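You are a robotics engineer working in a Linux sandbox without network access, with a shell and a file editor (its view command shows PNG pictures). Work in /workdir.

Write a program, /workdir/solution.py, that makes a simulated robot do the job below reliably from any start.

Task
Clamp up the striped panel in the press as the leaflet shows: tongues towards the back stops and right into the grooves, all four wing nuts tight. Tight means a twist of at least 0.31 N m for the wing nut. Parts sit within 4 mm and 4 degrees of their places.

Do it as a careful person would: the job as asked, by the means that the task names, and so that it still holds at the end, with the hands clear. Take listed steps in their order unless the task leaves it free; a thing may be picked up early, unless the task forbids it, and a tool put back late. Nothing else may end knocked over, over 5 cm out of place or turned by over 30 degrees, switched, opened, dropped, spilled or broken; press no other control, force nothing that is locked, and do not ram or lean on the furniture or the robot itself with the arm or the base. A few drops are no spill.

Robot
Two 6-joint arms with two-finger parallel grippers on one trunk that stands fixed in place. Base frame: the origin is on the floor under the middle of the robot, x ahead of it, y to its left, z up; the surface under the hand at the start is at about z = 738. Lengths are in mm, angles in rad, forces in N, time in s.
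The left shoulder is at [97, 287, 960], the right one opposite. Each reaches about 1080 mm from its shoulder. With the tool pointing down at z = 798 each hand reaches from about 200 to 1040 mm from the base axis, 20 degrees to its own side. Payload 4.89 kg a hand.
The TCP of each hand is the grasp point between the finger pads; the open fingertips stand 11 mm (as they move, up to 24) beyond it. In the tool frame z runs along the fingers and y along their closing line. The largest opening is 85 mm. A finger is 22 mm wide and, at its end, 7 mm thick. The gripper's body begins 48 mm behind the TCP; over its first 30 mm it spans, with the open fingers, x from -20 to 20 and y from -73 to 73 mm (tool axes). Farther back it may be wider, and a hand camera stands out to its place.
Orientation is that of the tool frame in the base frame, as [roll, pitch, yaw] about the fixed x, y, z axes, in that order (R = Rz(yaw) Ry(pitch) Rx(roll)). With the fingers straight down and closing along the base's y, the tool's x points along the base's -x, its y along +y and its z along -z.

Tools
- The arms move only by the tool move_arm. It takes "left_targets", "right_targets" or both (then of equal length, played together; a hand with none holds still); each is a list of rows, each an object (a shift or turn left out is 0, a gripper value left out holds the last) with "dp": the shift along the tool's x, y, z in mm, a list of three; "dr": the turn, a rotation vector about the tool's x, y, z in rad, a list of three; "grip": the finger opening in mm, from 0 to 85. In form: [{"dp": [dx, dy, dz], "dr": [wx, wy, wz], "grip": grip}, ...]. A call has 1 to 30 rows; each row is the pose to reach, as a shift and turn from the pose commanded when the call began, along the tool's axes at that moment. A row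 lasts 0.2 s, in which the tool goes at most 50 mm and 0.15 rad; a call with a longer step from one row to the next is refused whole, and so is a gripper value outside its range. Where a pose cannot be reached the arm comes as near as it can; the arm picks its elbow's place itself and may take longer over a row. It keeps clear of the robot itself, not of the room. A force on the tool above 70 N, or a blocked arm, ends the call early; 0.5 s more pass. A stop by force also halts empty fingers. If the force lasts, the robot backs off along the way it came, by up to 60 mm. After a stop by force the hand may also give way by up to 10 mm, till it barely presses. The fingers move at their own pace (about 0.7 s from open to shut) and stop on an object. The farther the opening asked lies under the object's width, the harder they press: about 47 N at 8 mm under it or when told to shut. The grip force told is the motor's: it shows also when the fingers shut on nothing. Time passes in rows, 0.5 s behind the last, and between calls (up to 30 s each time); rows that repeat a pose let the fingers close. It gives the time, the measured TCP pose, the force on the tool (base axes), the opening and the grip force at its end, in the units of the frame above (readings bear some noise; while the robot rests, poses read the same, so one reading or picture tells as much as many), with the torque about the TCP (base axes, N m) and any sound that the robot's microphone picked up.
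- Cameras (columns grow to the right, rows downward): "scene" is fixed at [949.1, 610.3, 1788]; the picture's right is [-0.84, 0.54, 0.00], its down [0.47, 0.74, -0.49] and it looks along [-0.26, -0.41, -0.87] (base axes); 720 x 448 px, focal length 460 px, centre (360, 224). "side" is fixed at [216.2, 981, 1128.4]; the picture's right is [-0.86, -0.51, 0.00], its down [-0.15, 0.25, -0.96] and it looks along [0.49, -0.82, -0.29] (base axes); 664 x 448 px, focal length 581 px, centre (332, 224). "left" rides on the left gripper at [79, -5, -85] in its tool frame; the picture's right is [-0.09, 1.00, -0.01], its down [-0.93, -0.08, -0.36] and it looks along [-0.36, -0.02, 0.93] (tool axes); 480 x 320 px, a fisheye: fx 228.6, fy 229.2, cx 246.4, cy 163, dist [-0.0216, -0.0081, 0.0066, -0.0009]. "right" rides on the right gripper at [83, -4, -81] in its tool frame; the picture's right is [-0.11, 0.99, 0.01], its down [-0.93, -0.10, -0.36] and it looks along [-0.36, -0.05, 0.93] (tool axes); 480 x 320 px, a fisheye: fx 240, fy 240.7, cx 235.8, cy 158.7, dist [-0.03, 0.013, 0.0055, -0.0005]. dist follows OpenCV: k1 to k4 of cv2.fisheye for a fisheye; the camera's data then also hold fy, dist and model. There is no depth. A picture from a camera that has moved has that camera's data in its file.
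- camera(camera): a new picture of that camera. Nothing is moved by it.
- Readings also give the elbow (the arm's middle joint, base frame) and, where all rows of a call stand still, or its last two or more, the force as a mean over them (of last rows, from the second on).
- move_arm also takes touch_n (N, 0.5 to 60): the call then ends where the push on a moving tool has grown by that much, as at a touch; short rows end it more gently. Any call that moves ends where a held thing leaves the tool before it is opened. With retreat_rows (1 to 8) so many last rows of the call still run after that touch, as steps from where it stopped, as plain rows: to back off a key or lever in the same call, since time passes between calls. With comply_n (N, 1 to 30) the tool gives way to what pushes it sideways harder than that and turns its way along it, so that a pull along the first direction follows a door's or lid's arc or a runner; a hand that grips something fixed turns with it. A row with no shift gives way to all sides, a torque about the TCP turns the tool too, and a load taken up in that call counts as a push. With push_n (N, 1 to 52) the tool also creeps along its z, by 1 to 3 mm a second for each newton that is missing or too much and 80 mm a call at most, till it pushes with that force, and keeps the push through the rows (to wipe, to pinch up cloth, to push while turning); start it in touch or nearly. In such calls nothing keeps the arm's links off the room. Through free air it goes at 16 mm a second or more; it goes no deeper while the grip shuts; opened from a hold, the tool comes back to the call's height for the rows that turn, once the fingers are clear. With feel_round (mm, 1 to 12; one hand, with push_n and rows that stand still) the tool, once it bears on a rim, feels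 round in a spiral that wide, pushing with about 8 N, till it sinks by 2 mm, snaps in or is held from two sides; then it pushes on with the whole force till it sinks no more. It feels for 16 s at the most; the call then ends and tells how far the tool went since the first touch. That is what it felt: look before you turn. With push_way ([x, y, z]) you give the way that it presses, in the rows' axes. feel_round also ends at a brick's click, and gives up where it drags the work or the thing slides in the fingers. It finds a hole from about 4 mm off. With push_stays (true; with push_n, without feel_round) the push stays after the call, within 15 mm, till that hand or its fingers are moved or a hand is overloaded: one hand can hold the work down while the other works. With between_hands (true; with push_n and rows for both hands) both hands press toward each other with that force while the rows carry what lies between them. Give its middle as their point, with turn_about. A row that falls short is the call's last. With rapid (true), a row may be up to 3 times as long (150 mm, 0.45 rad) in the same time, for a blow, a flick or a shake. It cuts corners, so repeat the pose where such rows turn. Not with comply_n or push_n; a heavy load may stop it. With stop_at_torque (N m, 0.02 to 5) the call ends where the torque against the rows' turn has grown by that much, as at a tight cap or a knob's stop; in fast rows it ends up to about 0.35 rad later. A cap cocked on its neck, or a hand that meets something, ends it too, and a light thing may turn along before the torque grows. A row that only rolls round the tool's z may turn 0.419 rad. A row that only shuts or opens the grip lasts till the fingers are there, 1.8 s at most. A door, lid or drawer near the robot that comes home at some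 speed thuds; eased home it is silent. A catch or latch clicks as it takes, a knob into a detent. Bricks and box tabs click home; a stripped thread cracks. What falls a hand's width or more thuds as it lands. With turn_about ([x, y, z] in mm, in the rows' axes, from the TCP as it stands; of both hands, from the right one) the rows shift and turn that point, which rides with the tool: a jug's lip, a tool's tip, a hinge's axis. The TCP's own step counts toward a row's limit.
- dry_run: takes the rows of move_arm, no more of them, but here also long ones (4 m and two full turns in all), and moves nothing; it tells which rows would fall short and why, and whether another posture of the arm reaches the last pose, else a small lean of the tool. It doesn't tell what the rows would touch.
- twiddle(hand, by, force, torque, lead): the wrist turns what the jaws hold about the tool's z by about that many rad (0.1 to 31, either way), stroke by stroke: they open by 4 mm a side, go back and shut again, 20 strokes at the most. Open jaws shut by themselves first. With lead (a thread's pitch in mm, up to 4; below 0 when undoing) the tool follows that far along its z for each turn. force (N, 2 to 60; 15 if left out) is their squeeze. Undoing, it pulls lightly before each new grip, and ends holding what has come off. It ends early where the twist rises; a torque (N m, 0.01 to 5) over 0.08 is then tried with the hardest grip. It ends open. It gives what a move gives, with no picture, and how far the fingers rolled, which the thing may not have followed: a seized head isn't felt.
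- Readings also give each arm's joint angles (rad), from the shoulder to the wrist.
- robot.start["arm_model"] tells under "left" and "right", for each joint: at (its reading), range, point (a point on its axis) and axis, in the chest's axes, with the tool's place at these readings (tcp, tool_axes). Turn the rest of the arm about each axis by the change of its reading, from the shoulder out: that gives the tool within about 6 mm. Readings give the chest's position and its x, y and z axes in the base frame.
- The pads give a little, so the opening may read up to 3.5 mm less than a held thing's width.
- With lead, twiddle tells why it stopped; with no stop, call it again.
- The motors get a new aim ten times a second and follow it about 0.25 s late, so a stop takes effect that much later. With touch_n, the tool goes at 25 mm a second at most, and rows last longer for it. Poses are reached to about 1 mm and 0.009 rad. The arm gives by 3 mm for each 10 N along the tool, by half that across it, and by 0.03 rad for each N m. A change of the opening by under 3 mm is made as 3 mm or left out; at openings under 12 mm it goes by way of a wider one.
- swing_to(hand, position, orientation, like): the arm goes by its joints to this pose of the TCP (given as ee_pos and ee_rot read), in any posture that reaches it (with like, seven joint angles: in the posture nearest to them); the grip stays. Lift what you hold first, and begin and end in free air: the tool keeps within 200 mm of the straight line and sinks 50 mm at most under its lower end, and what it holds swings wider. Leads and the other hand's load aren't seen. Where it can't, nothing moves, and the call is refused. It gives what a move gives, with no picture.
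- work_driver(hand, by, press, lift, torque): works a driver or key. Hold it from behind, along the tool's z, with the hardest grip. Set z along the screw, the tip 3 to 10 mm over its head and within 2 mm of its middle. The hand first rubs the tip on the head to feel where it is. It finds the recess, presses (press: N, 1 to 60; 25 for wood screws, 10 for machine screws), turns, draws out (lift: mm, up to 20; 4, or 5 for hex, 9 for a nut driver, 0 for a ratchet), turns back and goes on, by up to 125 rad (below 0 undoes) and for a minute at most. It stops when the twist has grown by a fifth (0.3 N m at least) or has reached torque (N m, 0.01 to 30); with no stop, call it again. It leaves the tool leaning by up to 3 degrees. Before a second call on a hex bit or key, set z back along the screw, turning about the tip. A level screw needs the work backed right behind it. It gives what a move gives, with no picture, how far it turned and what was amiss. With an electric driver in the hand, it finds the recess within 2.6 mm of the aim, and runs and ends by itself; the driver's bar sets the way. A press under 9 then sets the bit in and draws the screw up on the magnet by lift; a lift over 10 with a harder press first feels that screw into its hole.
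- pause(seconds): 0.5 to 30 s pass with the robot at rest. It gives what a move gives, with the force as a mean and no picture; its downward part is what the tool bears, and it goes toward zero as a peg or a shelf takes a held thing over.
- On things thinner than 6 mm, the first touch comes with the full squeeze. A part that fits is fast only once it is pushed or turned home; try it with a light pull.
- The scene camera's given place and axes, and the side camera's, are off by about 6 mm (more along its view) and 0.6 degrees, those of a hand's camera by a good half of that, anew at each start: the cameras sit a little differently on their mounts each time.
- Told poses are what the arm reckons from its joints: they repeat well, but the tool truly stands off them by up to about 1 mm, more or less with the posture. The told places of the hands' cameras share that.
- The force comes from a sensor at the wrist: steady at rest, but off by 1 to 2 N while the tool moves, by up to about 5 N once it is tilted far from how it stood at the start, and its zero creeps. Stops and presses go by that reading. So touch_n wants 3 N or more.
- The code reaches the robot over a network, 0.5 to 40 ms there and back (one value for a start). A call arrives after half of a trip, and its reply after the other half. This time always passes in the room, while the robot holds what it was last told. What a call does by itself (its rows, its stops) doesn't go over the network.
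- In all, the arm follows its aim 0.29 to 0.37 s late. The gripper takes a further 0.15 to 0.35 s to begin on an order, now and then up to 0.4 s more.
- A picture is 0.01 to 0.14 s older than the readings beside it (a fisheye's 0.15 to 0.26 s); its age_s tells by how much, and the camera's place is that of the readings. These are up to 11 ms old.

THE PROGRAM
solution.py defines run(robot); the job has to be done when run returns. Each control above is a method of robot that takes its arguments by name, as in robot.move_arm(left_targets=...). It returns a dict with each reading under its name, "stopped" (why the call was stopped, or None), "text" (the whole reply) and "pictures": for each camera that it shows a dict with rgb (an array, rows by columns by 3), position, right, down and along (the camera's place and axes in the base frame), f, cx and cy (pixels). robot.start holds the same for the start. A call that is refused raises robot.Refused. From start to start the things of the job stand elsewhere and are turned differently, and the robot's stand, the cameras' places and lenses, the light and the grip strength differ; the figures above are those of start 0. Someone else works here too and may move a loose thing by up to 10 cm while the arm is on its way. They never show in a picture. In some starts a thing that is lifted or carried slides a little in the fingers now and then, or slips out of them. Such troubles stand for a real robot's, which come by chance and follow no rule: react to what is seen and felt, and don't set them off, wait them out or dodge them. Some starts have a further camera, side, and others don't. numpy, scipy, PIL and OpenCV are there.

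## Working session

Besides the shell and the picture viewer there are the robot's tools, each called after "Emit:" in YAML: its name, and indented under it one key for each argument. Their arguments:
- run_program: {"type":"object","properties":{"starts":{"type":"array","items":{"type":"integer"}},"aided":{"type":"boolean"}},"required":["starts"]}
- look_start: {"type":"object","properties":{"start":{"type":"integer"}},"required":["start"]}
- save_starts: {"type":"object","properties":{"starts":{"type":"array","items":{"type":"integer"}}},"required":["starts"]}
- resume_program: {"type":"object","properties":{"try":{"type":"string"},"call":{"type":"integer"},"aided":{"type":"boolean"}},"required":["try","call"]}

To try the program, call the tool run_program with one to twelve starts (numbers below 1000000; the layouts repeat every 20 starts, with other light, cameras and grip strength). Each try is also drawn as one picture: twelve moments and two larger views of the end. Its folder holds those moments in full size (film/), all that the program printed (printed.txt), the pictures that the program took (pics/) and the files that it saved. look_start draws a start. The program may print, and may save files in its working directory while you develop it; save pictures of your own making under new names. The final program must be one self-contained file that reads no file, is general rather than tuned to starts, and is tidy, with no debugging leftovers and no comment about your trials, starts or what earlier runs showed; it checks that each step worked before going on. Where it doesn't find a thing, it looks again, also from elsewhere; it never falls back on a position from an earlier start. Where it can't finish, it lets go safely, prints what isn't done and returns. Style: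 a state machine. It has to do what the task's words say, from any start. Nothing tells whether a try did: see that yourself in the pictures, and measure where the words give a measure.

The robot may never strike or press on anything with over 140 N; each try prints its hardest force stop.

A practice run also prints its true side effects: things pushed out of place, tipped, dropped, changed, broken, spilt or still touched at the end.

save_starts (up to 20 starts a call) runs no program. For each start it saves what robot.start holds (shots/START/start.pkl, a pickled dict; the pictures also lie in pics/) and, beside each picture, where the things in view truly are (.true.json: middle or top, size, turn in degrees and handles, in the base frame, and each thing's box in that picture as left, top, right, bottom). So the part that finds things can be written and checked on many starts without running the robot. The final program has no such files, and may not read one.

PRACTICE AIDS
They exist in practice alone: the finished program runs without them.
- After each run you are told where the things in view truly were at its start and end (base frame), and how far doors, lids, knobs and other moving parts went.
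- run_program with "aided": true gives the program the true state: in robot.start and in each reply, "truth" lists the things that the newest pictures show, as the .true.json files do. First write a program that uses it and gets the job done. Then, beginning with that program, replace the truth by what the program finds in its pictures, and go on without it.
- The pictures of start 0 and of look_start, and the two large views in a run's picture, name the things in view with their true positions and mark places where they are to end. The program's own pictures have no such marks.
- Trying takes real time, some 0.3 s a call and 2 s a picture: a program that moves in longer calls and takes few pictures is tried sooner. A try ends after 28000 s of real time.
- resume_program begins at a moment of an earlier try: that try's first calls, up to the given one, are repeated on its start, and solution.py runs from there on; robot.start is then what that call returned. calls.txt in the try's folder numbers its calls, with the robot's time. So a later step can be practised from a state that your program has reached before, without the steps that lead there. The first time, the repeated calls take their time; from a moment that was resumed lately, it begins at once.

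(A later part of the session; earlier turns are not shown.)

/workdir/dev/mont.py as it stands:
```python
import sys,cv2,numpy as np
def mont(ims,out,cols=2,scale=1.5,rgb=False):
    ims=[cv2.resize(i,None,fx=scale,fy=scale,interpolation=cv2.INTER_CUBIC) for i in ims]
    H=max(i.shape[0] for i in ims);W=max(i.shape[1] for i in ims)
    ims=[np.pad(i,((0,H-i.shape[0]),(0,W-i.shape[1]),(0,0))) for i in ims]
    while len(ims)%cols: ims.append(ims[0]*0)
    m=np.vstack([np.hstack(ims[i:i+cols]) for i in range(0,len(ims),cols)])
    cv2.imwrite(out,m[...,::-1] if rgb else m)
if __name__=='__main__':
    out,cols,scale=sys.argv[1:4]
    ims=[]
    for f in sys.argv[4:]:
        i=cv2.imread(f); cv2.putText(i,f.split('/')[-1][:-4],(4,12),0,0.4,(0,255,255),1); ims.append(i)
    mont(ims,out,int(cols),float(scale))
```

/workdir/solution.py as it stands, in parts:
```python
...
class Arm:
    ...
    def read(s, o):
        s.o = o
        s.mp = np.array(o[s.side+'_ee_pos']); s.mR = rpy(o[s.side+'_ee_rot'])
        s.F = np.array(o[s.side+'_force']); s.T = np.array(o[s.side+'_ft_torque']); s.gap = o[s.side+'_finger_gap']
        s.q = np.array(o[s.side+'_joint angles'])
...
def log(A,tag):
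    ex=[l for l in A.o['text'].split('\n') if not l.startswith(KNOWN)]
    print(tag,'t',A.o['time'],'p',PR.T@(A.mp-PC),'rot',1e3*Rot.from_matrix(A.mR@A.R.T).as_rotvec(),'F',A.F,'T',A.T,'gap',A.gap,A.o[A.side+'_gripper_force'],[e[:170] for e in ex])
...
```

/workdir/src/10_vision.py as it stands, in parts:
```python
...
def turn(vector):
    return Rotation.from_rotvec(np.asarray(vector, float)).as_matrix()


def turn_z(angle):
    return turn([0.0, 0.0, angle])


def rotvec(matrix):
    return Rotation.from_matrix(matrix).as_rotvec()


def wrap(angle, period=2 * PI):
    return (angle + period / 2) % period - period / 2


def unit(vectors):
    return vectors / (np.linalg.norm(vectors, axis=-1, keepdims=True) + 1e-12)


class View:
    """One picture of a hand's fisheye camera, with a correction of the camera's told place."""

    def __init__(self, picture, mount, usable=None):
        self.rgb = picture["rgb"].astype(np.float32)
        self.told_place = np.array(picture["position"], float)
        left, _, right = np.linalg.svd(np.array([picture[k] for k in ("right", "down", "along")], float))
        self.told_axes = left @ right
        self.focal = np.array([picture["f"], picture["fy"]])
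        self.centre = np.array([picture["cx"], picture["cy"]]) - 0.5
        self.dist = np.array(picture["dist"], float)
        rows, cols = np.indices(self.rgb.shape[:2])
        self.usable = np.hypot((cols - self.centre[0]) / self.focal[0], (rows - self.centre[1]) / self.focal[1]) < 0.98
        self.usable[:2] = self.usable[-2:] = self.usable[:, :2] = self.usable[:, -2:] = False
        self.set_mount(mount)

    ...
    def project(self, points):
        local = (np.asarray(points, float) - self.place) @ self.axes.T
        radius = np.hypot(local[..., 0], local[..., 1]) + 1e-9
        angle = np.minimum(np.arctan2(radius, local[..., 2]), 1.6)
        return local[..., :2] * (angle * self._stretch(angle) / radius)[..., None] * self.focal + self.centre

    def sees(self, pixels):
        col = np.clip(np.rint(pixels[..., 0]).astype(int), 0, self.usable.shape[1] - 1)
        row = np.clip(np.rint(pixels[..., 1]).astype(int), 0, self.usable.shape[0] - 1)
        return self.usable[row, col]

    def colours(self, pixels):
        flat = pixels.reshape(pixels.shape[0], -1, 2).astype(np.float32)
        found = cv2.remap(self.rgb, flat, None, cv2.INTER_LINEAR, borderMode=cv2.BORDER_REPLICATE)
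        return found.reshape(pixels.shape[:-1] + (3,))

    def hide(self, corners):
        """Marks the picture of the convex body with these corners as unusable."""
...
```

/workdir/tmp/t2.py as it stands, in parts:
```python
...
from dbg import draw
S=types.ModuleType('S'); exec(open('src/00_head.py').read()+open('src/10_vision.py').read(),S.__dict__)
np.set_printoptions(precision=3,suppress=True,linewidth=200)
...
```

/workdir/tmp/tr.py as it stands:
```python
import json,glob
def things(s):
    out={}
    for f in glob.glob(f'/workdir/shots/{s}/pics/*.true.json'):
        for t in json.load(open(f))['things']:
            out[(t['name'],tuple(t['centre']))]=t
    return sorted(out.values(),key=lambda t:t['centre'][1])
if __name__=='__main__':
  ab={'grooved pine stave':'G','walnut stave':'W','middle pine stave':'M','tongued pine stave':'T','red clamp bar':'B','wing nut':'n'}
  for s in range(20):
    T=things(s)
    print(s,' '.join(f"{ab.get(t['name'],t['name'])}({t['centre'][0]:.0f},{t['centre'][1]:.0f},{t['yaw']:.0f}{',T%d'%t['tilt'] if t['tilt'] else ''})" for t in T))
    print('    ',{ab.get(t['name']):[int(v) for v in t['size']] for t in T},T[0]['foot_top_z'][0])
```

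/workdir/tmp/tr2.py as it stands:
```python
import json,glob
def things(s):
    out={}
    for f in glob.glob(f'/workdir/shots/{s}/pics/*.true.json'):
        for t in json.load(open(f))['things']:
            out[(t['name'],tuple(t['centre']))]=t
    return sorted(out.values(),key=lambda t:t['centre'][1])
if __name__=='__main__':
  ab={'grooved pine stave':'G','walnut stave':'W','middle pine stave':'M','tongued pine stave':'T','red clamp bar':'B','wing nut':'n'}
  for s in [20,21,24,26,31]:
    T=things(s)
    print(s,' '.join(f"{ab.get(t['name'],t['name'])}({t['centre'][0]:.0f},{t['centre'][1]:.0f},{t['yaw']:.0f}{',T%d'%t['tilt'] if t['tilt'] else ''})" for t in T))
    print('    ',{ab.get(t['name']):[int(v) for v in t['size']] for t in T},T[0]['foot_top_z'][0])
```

```bash
cd /workdir; sed 's/range(20)/[20,21,24,26,31]/' tmp/tr.py > tmp/tr2.py; python3 tmp/tr2.py; python3 dev/mont.py tmp/a.png 4 0.8 shots/{1,2,5,8,13,14,17,21,24,28,33,36}/pics/000_right.png
```

```text
20 n(793,-541,90) n(567,-435,44) W(534,-286,-4) n(728,-245,10) n(859,-242,-13) B(644,-177,-7) G(692,204,175) B(671,272,179) T(634,355,-11) W(732,463,164) M(783,538,-24)
     {'n': [43, 19, 23], 'W': [265, 38, 20], 'B': [265, 31, 22], 'G': [265, 33, 20], 'T': [265, 38, 20], 'M': [265, 38, 20]} 738.0
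21 n(700,-450,137) n(561,-388,103) n(655,-374,142) n(862,-358,40) W(631,-296,177) W(757,-154,-3) T(850,150,-19) B(806,237,-4) G(848,297,165) M(779,409,-25) B(826,518,-11)
     {'n': [41, 18, 22], 'W': [253, 36, 19], 'T': [253, 36, 19], 'B': [253, 29, 21], 'G': [253, 31, 19], 'M': [253, 36, 19]} 745.0
24 n(720,-463,1) n(974,-287,78) B(861,-229,4) n(1049,-227,168) n(656,-219,-172) B(831,-128,10) M(678,192,12) T(714,276,-168) G(690,349,-159) W(709,442,33) W(510,460,-167)
     {'n': [41, 18, 22], 'B': [250, 29, 21], 'M': [250, 36, 19], 'T': [250, 36, 19], 'G': [250, 31, 19], 'W': [250, 36, 19]} 743.0
26 n(621,-538,124) n(1052,-429,-115) n(767,-399,-130) n(951,-321,-169) B(874,-290,20) B(834,-238,-163) W(785,128,8) W(689,211,-162) M(752,288,-169) G(647,395,19) T(540,467,-154)
     {'n': [40, 18, 21], 'B': [244, 28, 21], 'W': [244, 35, 19], 'M': [244, 35, 19], 'G': [244, 30, 19], 'T': [244, 35, 19]} 740.0
31 B(471,-429,71) n(711,-417,129) n(798,-371,18) n(738,-329,108) n(770,-267,96) B(532,-257,-175) M(628,163,-176) W(557,258,-176) T(730,313,-6) G(658,371,179) W(708,465,170)
     {'B': [244, 28, 21], 'n': [40, 18, 21], 'M': [244, 35, 19], 'W': [244, 35, 19], 'T': [244, 35, 19], 'G': [244, 30, 19]} 736.0
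```

View /workdir/tmp/a.png

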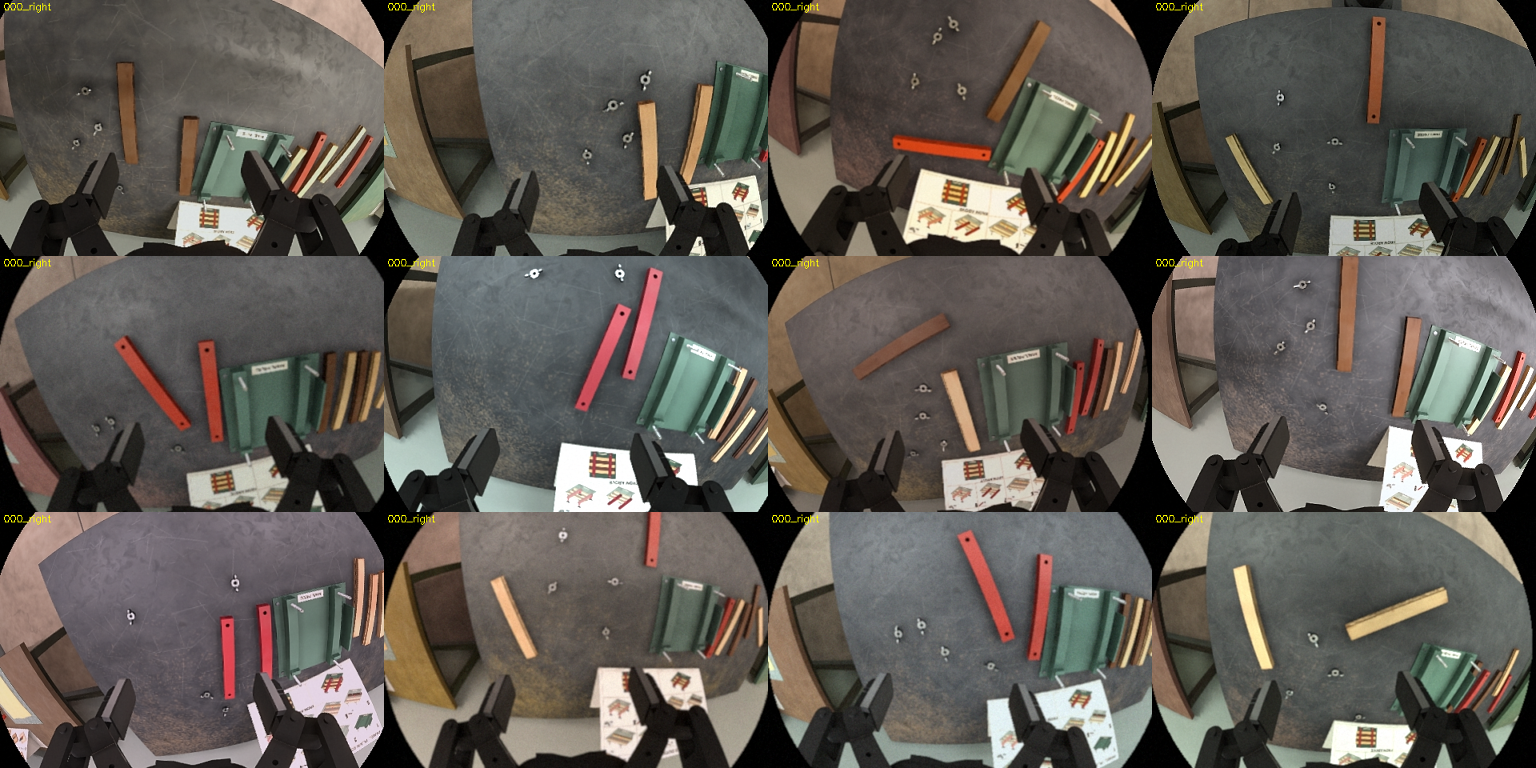

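```bash
cd /workdir
cat > src/00_head.py <<'E'
import itertools

import cv2
import numpy as np
from scipy import ndimage
from scipy.spatial.transform import Rotation

PI = np.pi
UP = np.array([0.0, 0.0, 1.0])
MOUNT_SPREAD = np.array([4.0, 4.0, 5.0, 0.01, 0.01, 0.01])


E
python3 - <<'E'
s=open('src/10_vision.py').read()
s=s.replace("def __init__(self, picture, mount, usable=None):","def __init__(self, picture, mount):")
open('src/10_vision.py','w').write(s)
E
cat > src/30_hand.py <<'E'


# ---------------------------------------------------------------- hands

def pointing_down(yaw, lean=0.0):
    """Tool axes with the camera behind the direction yaw; lean tips the fingers towards that direction."""
    return turn_z(yaw) @ turn([0.0, -lean, 0.0]) @ np.diag([-1.0, 1.0, -1.0])


def fingertip(gap):
    """How far the fingertips stand beyond the TCP at this opening."""
    return np.sqrt(57.5 ** 2 - (gap / 2 - 5.7) ** 2) - 33.3


def finger_hulls(gap, margin):
    """Corners of convex bodies that hold the fingers and their links, in tool axes."""
    tip, inner = fingertip(gap) + margin, gap / 2 - margin
    pad = [(inner, tip), (gap / 2 + 8 + margin, tip), (gap / 2 + 15 + margin, tip - 40), (inner, tip - 40)]
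    links = [(inner, tip - 40), (gap / 2 + 32 + margin, tip - 44), (80, -95), (0, -95), (0, -72)]
    return [np.array([(x, side * y, z) for x in (-half - margin, half + margin) for y, z in section])
            for side in (-1, 1) for half, section in ((11, pad), (20, links))]


class Hand:
    """One arm with its gripper and camera. Poses are in the base frame."""

    BASE, SIDE_OFFSET, WRIST_OFFSET, TOOL_LENGTH, ARM_LENGTH, WRIST_RANGE = (60.0, 420.0), 134.0, 100.0, 242.0, 817.0, 3.0

    def __init__(self, robot, name):
        self.robot, self.name = robot, name
        self.side = 1 if name == "left" else -1
        self.base = np.array(robot.start["chest position"]) + [self.BASE[0], self.side * self.BASE[1], 0.0]
        self.mount = np.zeros(6)
        self.note(robot.start)
        self.aim, self.aim_axes = self.place, self.axes

    def note(self, reply):
        self.place = np.array(reply[f"{self.name}_ee_pos"], float)
        self.axes = Rotation.from_euler("xyz", reply[f"{self.name}_ee_rot"]).as_matrix()
        self.force = np.array(reply[f"{self.name}_force"], float)
        self.torque = np.array(reply[f"{self.name}_ft_torque"], float)
        self.gap = float(reply[f"{self.name}_finger_gap"])

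    def heading(self, place, axes=None):
        """The direction in which the arm stretches for this pose; the wrist's range is centred on it."""
        wrist = np.asarray(place) - self.base - (0 if axes is None else self.TOOL_LENGTH * axes[:, 2])
        return np.arctan2(wrist[1], wrist[0]) + self.side * np.arcsin(min(self.SIDE_OFFSET / np.hypot(*wrist[:2]), 1.0))

    def spare_reach(self, place, axes=None):
        """By how much the arm could stretch beyond this pose."""
        axes = pointing_down(0.0) if axes is None else axes
        ahead, across = turn_z(self.heading(place, axes)).T[:2]
        wrist = place - self.base - self.TOOL_LENGTH * axes[:, 2] - self.WRIST_OFFSET * unit(np.cross(axes[:, 2], across))
        return self.ARM_LENGTH - np.hypot(wrist @ ahead, wrist[2])

    def _yaw_and_lean(self, place, axes):
        sine = np.cross(-UP, axes[:, 2])
        lean = unit(sine) * np.arctan2(np.linalg.norm(sine), -axes[2, 2])
        upright = turn(-lean) @ axes
        heading = self.heading(place, axes)
        return heading + wrap(np.arctan2(-upright[1, 0], -upright[0, 0]) - heading), lean

    def path(self, start, end, step=46.0):
        """Poses, a row apart, along the straight way between two poses; the wrist keeps within its range."""
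        (yaw0, lean0), (yaw1, lean1) = self._yaw_and_lean(*start), self._yaw_and_lean(*end)
        angle = np.hypot(yaw1 - yaw0, np.linalg.norm(lean1 - lean0))
        count = max(1, int(np.ceil(max(np.linalg.norm(end[0] - start[0]) / step, angle / 0.128))))
        return [(start[0] + (end[0] - start[0]) * share,
                 turn(lean0 + (lean1 - lean0) * share) @ pointing_down(yaw0 + (yaw1 - yaw0) * share))
                for share in np.arange(1, count + 1) / count]

    def play(self, poses, grip=None, **options):
        """Runs the poses as rows; gives why the arm stopped early, or None."""
        for first in range(0, len(poses), 30):
            chunk = poses[first:first + 30]
            rows = [{"dp": ((place - self.aim) @ self.aim_axes).tolist(), "dr": rotvec(self.aim_axes.T @ axes).tolist()}
                    for place, axes in chunk]
            if grip is not None:
                rows[0]["grip"] = float(grip)
            reply = self.robot.move_arm(**{f"{self.name}_targets": rows}, **options)
            self.note(reply)
            stopped = reply["stopped"] or ("out of reach" if "out of reach" in reply["text"] else None)
            if stopped:
                self.aim, self.aim_axes = self.place, self.axes
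                if "row's line" in stopped:
                    self.aim_axes = min(chunk, key=lambda pose: np.linalg.norm(pose[0] - self.place))[1]
                return stopped
            self.aim, self.aim_axes = chunk[-1]
        return None

    def move(self, place=None, axes=None, via=(), step=46.0, rest=0, **options):
        """Goes through the poses in via to a pose, and stands there for so many rows."""
        end = (self.aim if place is None else np.array(place, float), self.aim_axes if axes is None else axes)
        stations = [(self.aim, self.aim_axes), *via, end]
        poses = [pose for start, stop in zip(stations, stations[1:]) for pose in self.path(start, stop, step)]
        return self.play(poses + [end] * rest, **options)

    def look(self):
        """A picture with the fingers masked out; the arm should have come to rest."""
        reply = self.robot.camera(camera=self.name)
        return self.view(reply["pictures"][self.name])

    def view(self, picture):
        view = View(picture, self.mount)
        for corners in finger_hulls(self.gap, 1.5 if self.mount.any() else 6.0):
            view.hide(self.place + corners @ self.axes.T)
        return view
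E
cat > dev/collect.py <<'E'

import pickle
def run(robot):
    L,R=Hand(robot,'left'),Hand(robot,'right')
    P={}; T={}
    def see(o):
        t=o['truth']; t=t['things'] if isinstance(t,dict) else t
        for x in t: T[(x['name'],tuple(np.round(np.array(x['centre'])/1)))]=x
    see(robot.start)
    def shot(A,name):
        o=robot.camera(camera=A.name); p=o['pictures'][A.name]; see(o)
        p.update(tcp=A.place,tR=A.axes,gap=A.gap,hand=A.name,truth=o['truth']); P[name]=p; return A.view(p)
    def go(A,p,a=0,l=0,**k):
        s=A.move(p,pointing_down(a,l),**k)
        if s: print(A.name,p,s,A.spare_reach(np.array(p,float),pointing_down(a,l)))
    for A in (L,R):
        for i,(x,y) in enumerate([(780,250),(800,480),(540,480),(520,250)]):
            go(A,[x,A.side*y,1090],0,.25 if x>700 else 0,rest=2); shot(A,A.name+'s%d'%i)
        go(A,[480,A.side*480,1090])
    for A in (R,L):
        go(A,[690,A.side*30,1110],rest=2); v=shot(A,A.name+'c')
        g=np.stack(np.meshgrid(np.arange(400,1100,2.),np.arange(-350,350,2.),[755.],indexing='ij'),-1)[:,:,0]
        px=v.project(g); im=cv2.GaussianBlur(v.colours(px),(0,0),1.5)+5; ok=v.sees(px)
        k=np.log(im[...,1]/im[...,0]); m=((k>np.median(k[ok])+.13)&ok).astype(np.uint8)
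        m=cv2.morphologyEx(m,cv2.MORPH_OPEN,np.ones((5,5)))
        (u,w),sz,a=cv2.minAreaRect(max(cv2.findContours(m,cv2.RETR_EXTERNAL,cv2.CHAIN_APPROX_NONE)[0],key=cv2.contourArea))
        c=np.array([400+2*w,-350+2*u-10,0]); print('press',c,sz,a)
        for i,(x,y,z,a,t) in enumerate([(-20,0,930,1.5,0),(-90,-70,880,0.8,0.3),(-130,0,870,0,0.6),(-90,70,880,-0.8,0.3),(-20,0,930,-1.5,0),(0,0,900,0,-0.25)]):
            go(A,c+[x,y,z],a,t,rest=3); shot(A,A.name+'p%d'%i)
        go(A,c+[-50,0,980])
        seen=[]
        for j,t in enumerate(sorted(T.values(),key=lambda t:abs(t['centre'][1]))):
            p=np.array(t['centre']); z=t['foot_top_z'][0]
            if (p[1]-c[1])*A.side<0 or any(np.linalg.norm(p-q)<10 for q in seen): continue
            seen.append(p.copy())
            if 'stave' in t['name']:
                a=wrap(np.radians(t['yaw']),PI); p[2]=z+125
                for k,d in enumerate((-1,0,1)):
                    go(A,p+turn_z(a)@[-10,d*A.side*135,0],a,rest=2); shot(A,'stave%d_%d'%(j,k)); P['stave%d_%d'%(j,k)]['thing']=t
            if 'wing' in t['name']:
                a=wrap(np.radians(t['yaw']+90),PI); p[2]=z+125
                if A.spare_reach(p)<10: p[0]-=15-A.spare_reach(p); a=0
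                go(A,p,a,rest=2); shot(A,'nut%d'%j); P['nut%d'%j]['thing']=t
        go(A,[480,A.side*480,1090])
    P['T']=list(T.values())
    pickle.dump(P,open('P.pkl','wb'))
E
cat src/00_head.py src/10_vision.py src/30_hand.py dev/collect.py > solution.py; df -h /workdir | tail -1
```

```text
/dev/vda        252G  1.7G   80G   3% /
```

Emit:
run_program:
  starts: [41,42,44,45]
  aided: true

```text
start 41: the program ran to its end; ended at 107 s after 88 calls; force stops 0; side effects: none; picture: runs/014_start41/film.png
truly, at the start (base frame, mm): grooved pine stave middle [848.0, 297.0, 755.0], turned 165.0 degrees; walnut stave middle [757.0, -154.0, 755.0], turned -3.0 degrees; middle pine stave middle [779.0, 409.0, 755.0], turned -25.0 degrees; walnut stave middle [631.0, -296.0, 755.0], turned 177.0 degrees; tongued pine stave middle [850.0, 150.0, 755.0], turned -19.0 degrees; red clamp bar middle [806.0, 237.0, 756.0], turned -4.0 degrees; red clamp bar middle [826.0, 518.0, 756.0], turned -11.0 degrees; wing nut middle [655.0, -374.0, 756.0], turned 142.0 degrees; wing nut middle [862.0, -358.0, 756.0], turned 40.0 degrees; wing nut middle [561.0, -388.0, 756.0], turned 103.0 degrees; wing nut middle [700.0, -450.0, 756.0], turned 137.0 degrees
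truly, at the end (base frame, mm): grooved pine stave middle [848.0, 297.0, 755.0], turned 165.0 degrees; walnut stave middle [757.0, -154.0, 755.0], turned -3.0 degrees; middle pine stave middle [779.0, 409.0, 755.0], turned -25.0 degrees; walnut stave middle [631.0, -296.0, 755.0], turned 177.0 degrees; tongued pine stave middle [850.0, 150.0, 755.0], turned -19.0 degrees; red clamp bar middle [806.0, 237.0, 756.0], turned -4.0 degrees; red clamp bar middle [826.0, 518.0, 756.0], turned -11.0 degrees; wing nut middle [655.0, -374.0, 756.0], turned 142.0 degrees; wing nut middle [862.0, -358.0, 756.0], turned 40.0 degrees; wing nut middle [561.0, -388.0, 756.0], turned 103.0 degrees; wing nut middle [700.0, -450.0, 756.0], turned 137.0 degrees
press [801.33184814  -9.10531616   0.        ] (134.79232788085938, 131.83090209960938) 11.712472915649414
press [796.78466797   1.20849609   0.        ] (136.38064575195312, 134.0808563232422) 10.37584400177002

start 42: the program ran to its end; ended at 106 s after 88 calls; force stops 0; side effects: none; picture: runs/014_start42/film.png
truly, at the start (base frame, mm): grooved pine stave middle [812.0, -209.0, 752.0], turned 9.0 degrees; walnut stave middle [711.0, 487.0, 752.0], turned 164.0 degrees; middle pine stave middle [733.0, 344.0, 752.0], turned -2.0 degrees; walnut stave middle [776.0, 596.0, 752.0], turned 5.0 degrees; tongued pine stave middle [773.0, -90.0, 752.0], turned 179.0 degrees; red clamp bar middle [746.0, 289.0, 753.0], turned -2.0 degrees; red clamp bar middle [635.0, 405.0, 753.0], turned 1.0 degrees; wing nut middle [679.0, -300.0, 754.0], turned -66.0 degrees; wing nut middle [757.0, -268.0, 754.0], turned -23.0 degrees; wing nut middle [627.0, -234.0, 754.0], turned -18.0 degrees; wing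 nut middle [796.0, -358.0, 754.0], turned -176.0 degrees
truly, at the end (base frame, mm): grooved pine stave middle [812.0, -209.0, 752.0], turned 9.0 degrees; walnut stave middle [711.0, 487.0, 752.0], turned 164.0 degrees; middle pine stave middle [733.0, 344.0, 752.0], turned -2.0 degrees; walnut stave middle [776.0, 596.0, 752.0], turned 5.0 degrees; tongued pine stave middle [773.0, -90.0, 752.0], turned 179.0 degrees; red clamp bar middle [746.0, 289.0, 753.0], turned -2.0 degrees; red clamp bar middle [635.0, 405.0, 753.0], turned 1.0 degrees; wing nut middle [679.0, -300.0, 754.0], turned -66.0 degrees; wing nut middle [757.0, -268.0, 754.0], turned -23.0 degrees; wing nut middle [627.0, -234.0, 754.0], turned -18.0 degrees; wing nut middle [796.0, -358.0, 754.0], turned -176.0 degrees
press [726.95245361  87.3039856    0.        ] (153.6391143798828, 143.1222381591797) 1.9978798627853394
press [730.43582153  81.6211853    0.        ] (150.15695190429688, 143.4991455078125) 2.14758563041687

start 44: the program ran to its end; ended at 114 s after 88 calls; force stops 0; side effects: none; picture: runs/014_start44/film.png
truly, at the start (base frame, mm): grooved pine stave middle [690.0, 349.0, 753.0], turned -159.0 degrees; walnut stave middle [709.0, 442.0, 753.0], turned 33.0 degrees; middle pine stave middle [678.0, 192.0, 753.0], turned 12.0 degrees; walnut stave middle [510.0, 460.0, 753.0], turned -167.0 degrees; tongued pine stave middle [714.0, 276.0, 753.0], turned -168.0 degrees; red clamp bar middle [831.0, -128.0, 754.0], turned 10.0 degrees; red clamp bar middle [861.0, -229.0, 754.0], turned 4.0 degrees; wing nut middle [656.0, -219.0, 754.0], turned -172.0 degrees; wing nut middle [1049.0, -227.0, 754.0], turned 168.0 degrees; wing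 nut middle [720.0, -463.0, 754.0], turned 1.0 degrees; wing nut middle [974.0, -287.0, 754.0], turned 78.0 degrees
truly, at the end (base frame, mm): grooved pine stave middle [690.0, 349.0, 753.0], turned -159.0 degrees; walnut stave middle [709.0, 442.0, 753.0], turned 33.0 degrees; middle pine stave middle [678.0, 192.0, 753.0], turned 12.0 degrees; walnut stave middle [510.0, 460.0, 753.0], turned -167.0 degrees; tongued pine stave middle [714.0, 276.0, 753.0], turned -168.0 degrees; red clamp bar middle [831.0, -128.0, 754.0], turned 10.0 degrees; red clamp bar middle [861.0, -229.0, 754.0], turned 4.0 degrees; wing nut middle [656.0, -219.0, 754.0], turned -172.0 degrees; wing nut middle [1049.0, -227.0, 754.0], turned 168.0 degrees; wing nut middle [720.0, -463.0, 754.0], turned 1.0 degrees; wing nut middle [974.0, -287.0, 754.0], turned 78.0 degrees
press [784.00921631  22.52615356   0.        ] (123.73846435546875, 126.93846893310547) 75.74996948242188
press [785.01171875  26.45465088   0.        ] (127.7813720703125, 126.06346130371094) 75.52970886230469

start 45: the program ran to its end; ended at 110 s after 88 calls; force stops 0; side effects: none; picture: runs/014_start45/film.png
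truly, at the start (base frame, mm): grooved pine stave middle [821.0, 457.0, 746.0], turned -30.0 degrees; walnut stave middle [589.0, -157.0, 746.0], turned 158.0 degrees; middle pine stave middle [848.0, 218.0, 746.0], turned -2.0 degrees; walnut stave middle [854.0, 351.0, 746.0], turned -13.0 degrees; tongued pine stave middle [773.0, 285.0, 746.0], turned -3.0 degrees; red clamp bar middle [873.0, 132.0, 747.0], turned -16.0 degrees; red clamp bar middle [815.0, -331.0, 747.0], turned -91.0 degrees; wing nut middle [496.0, -319.0, 747.0], turned -143.0 degrees; wing nut middle [654.0, -286.0, 747.0], turned 25.0 degrees; wing nut middle [528.0, -353.0, 747.0], turned 160.0 degrees; wing nut middle [639.0, -403.0, 747.0], turned -7.0 degrees
truly, at the end (base frame, mm): grooved pine stave middle [821.0, 457.0, 746.0], turned -30.0 degrees; walnut stave middle [589.0, -157.0, 746.0], turned 158.0 degrees; middle pine stave middle [848.0, 218.0, 746.0], turned -2.0 degrees; walnut stave middle [854.0, 351.0, 746.0], turned -13.0 degrees; tongued pine stave middle [773.0, 285.0, 746.0], turned -3.0 degrees; red clamp bar middle [873.0, 132.0, 747.0], turned -16.0 degrees; red clamp bar middle [815.0, -331.0, 747.0], turned -91.0 degrees; wing nut middle [496.0, -319.0, 747.0], turned -143.0 degrees; wing nut middle [654.0, -286.0, 747.0], turned 25.0 degrees; wing nut middle [528.0, -353.0, 747.0], turned 160.0 degrees; wing nut middle [639.0, -403.0, 747.0], turned -7.0 degrees
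press [771.99066162 -30.54071045   0.        ] (143.08135986328125, 138.81983947753906) 12.87500286102295
press [765.84533691 -31.65435791   0.        ] (138.103759765625, 135.7681121826172) 13.298571586608887
```

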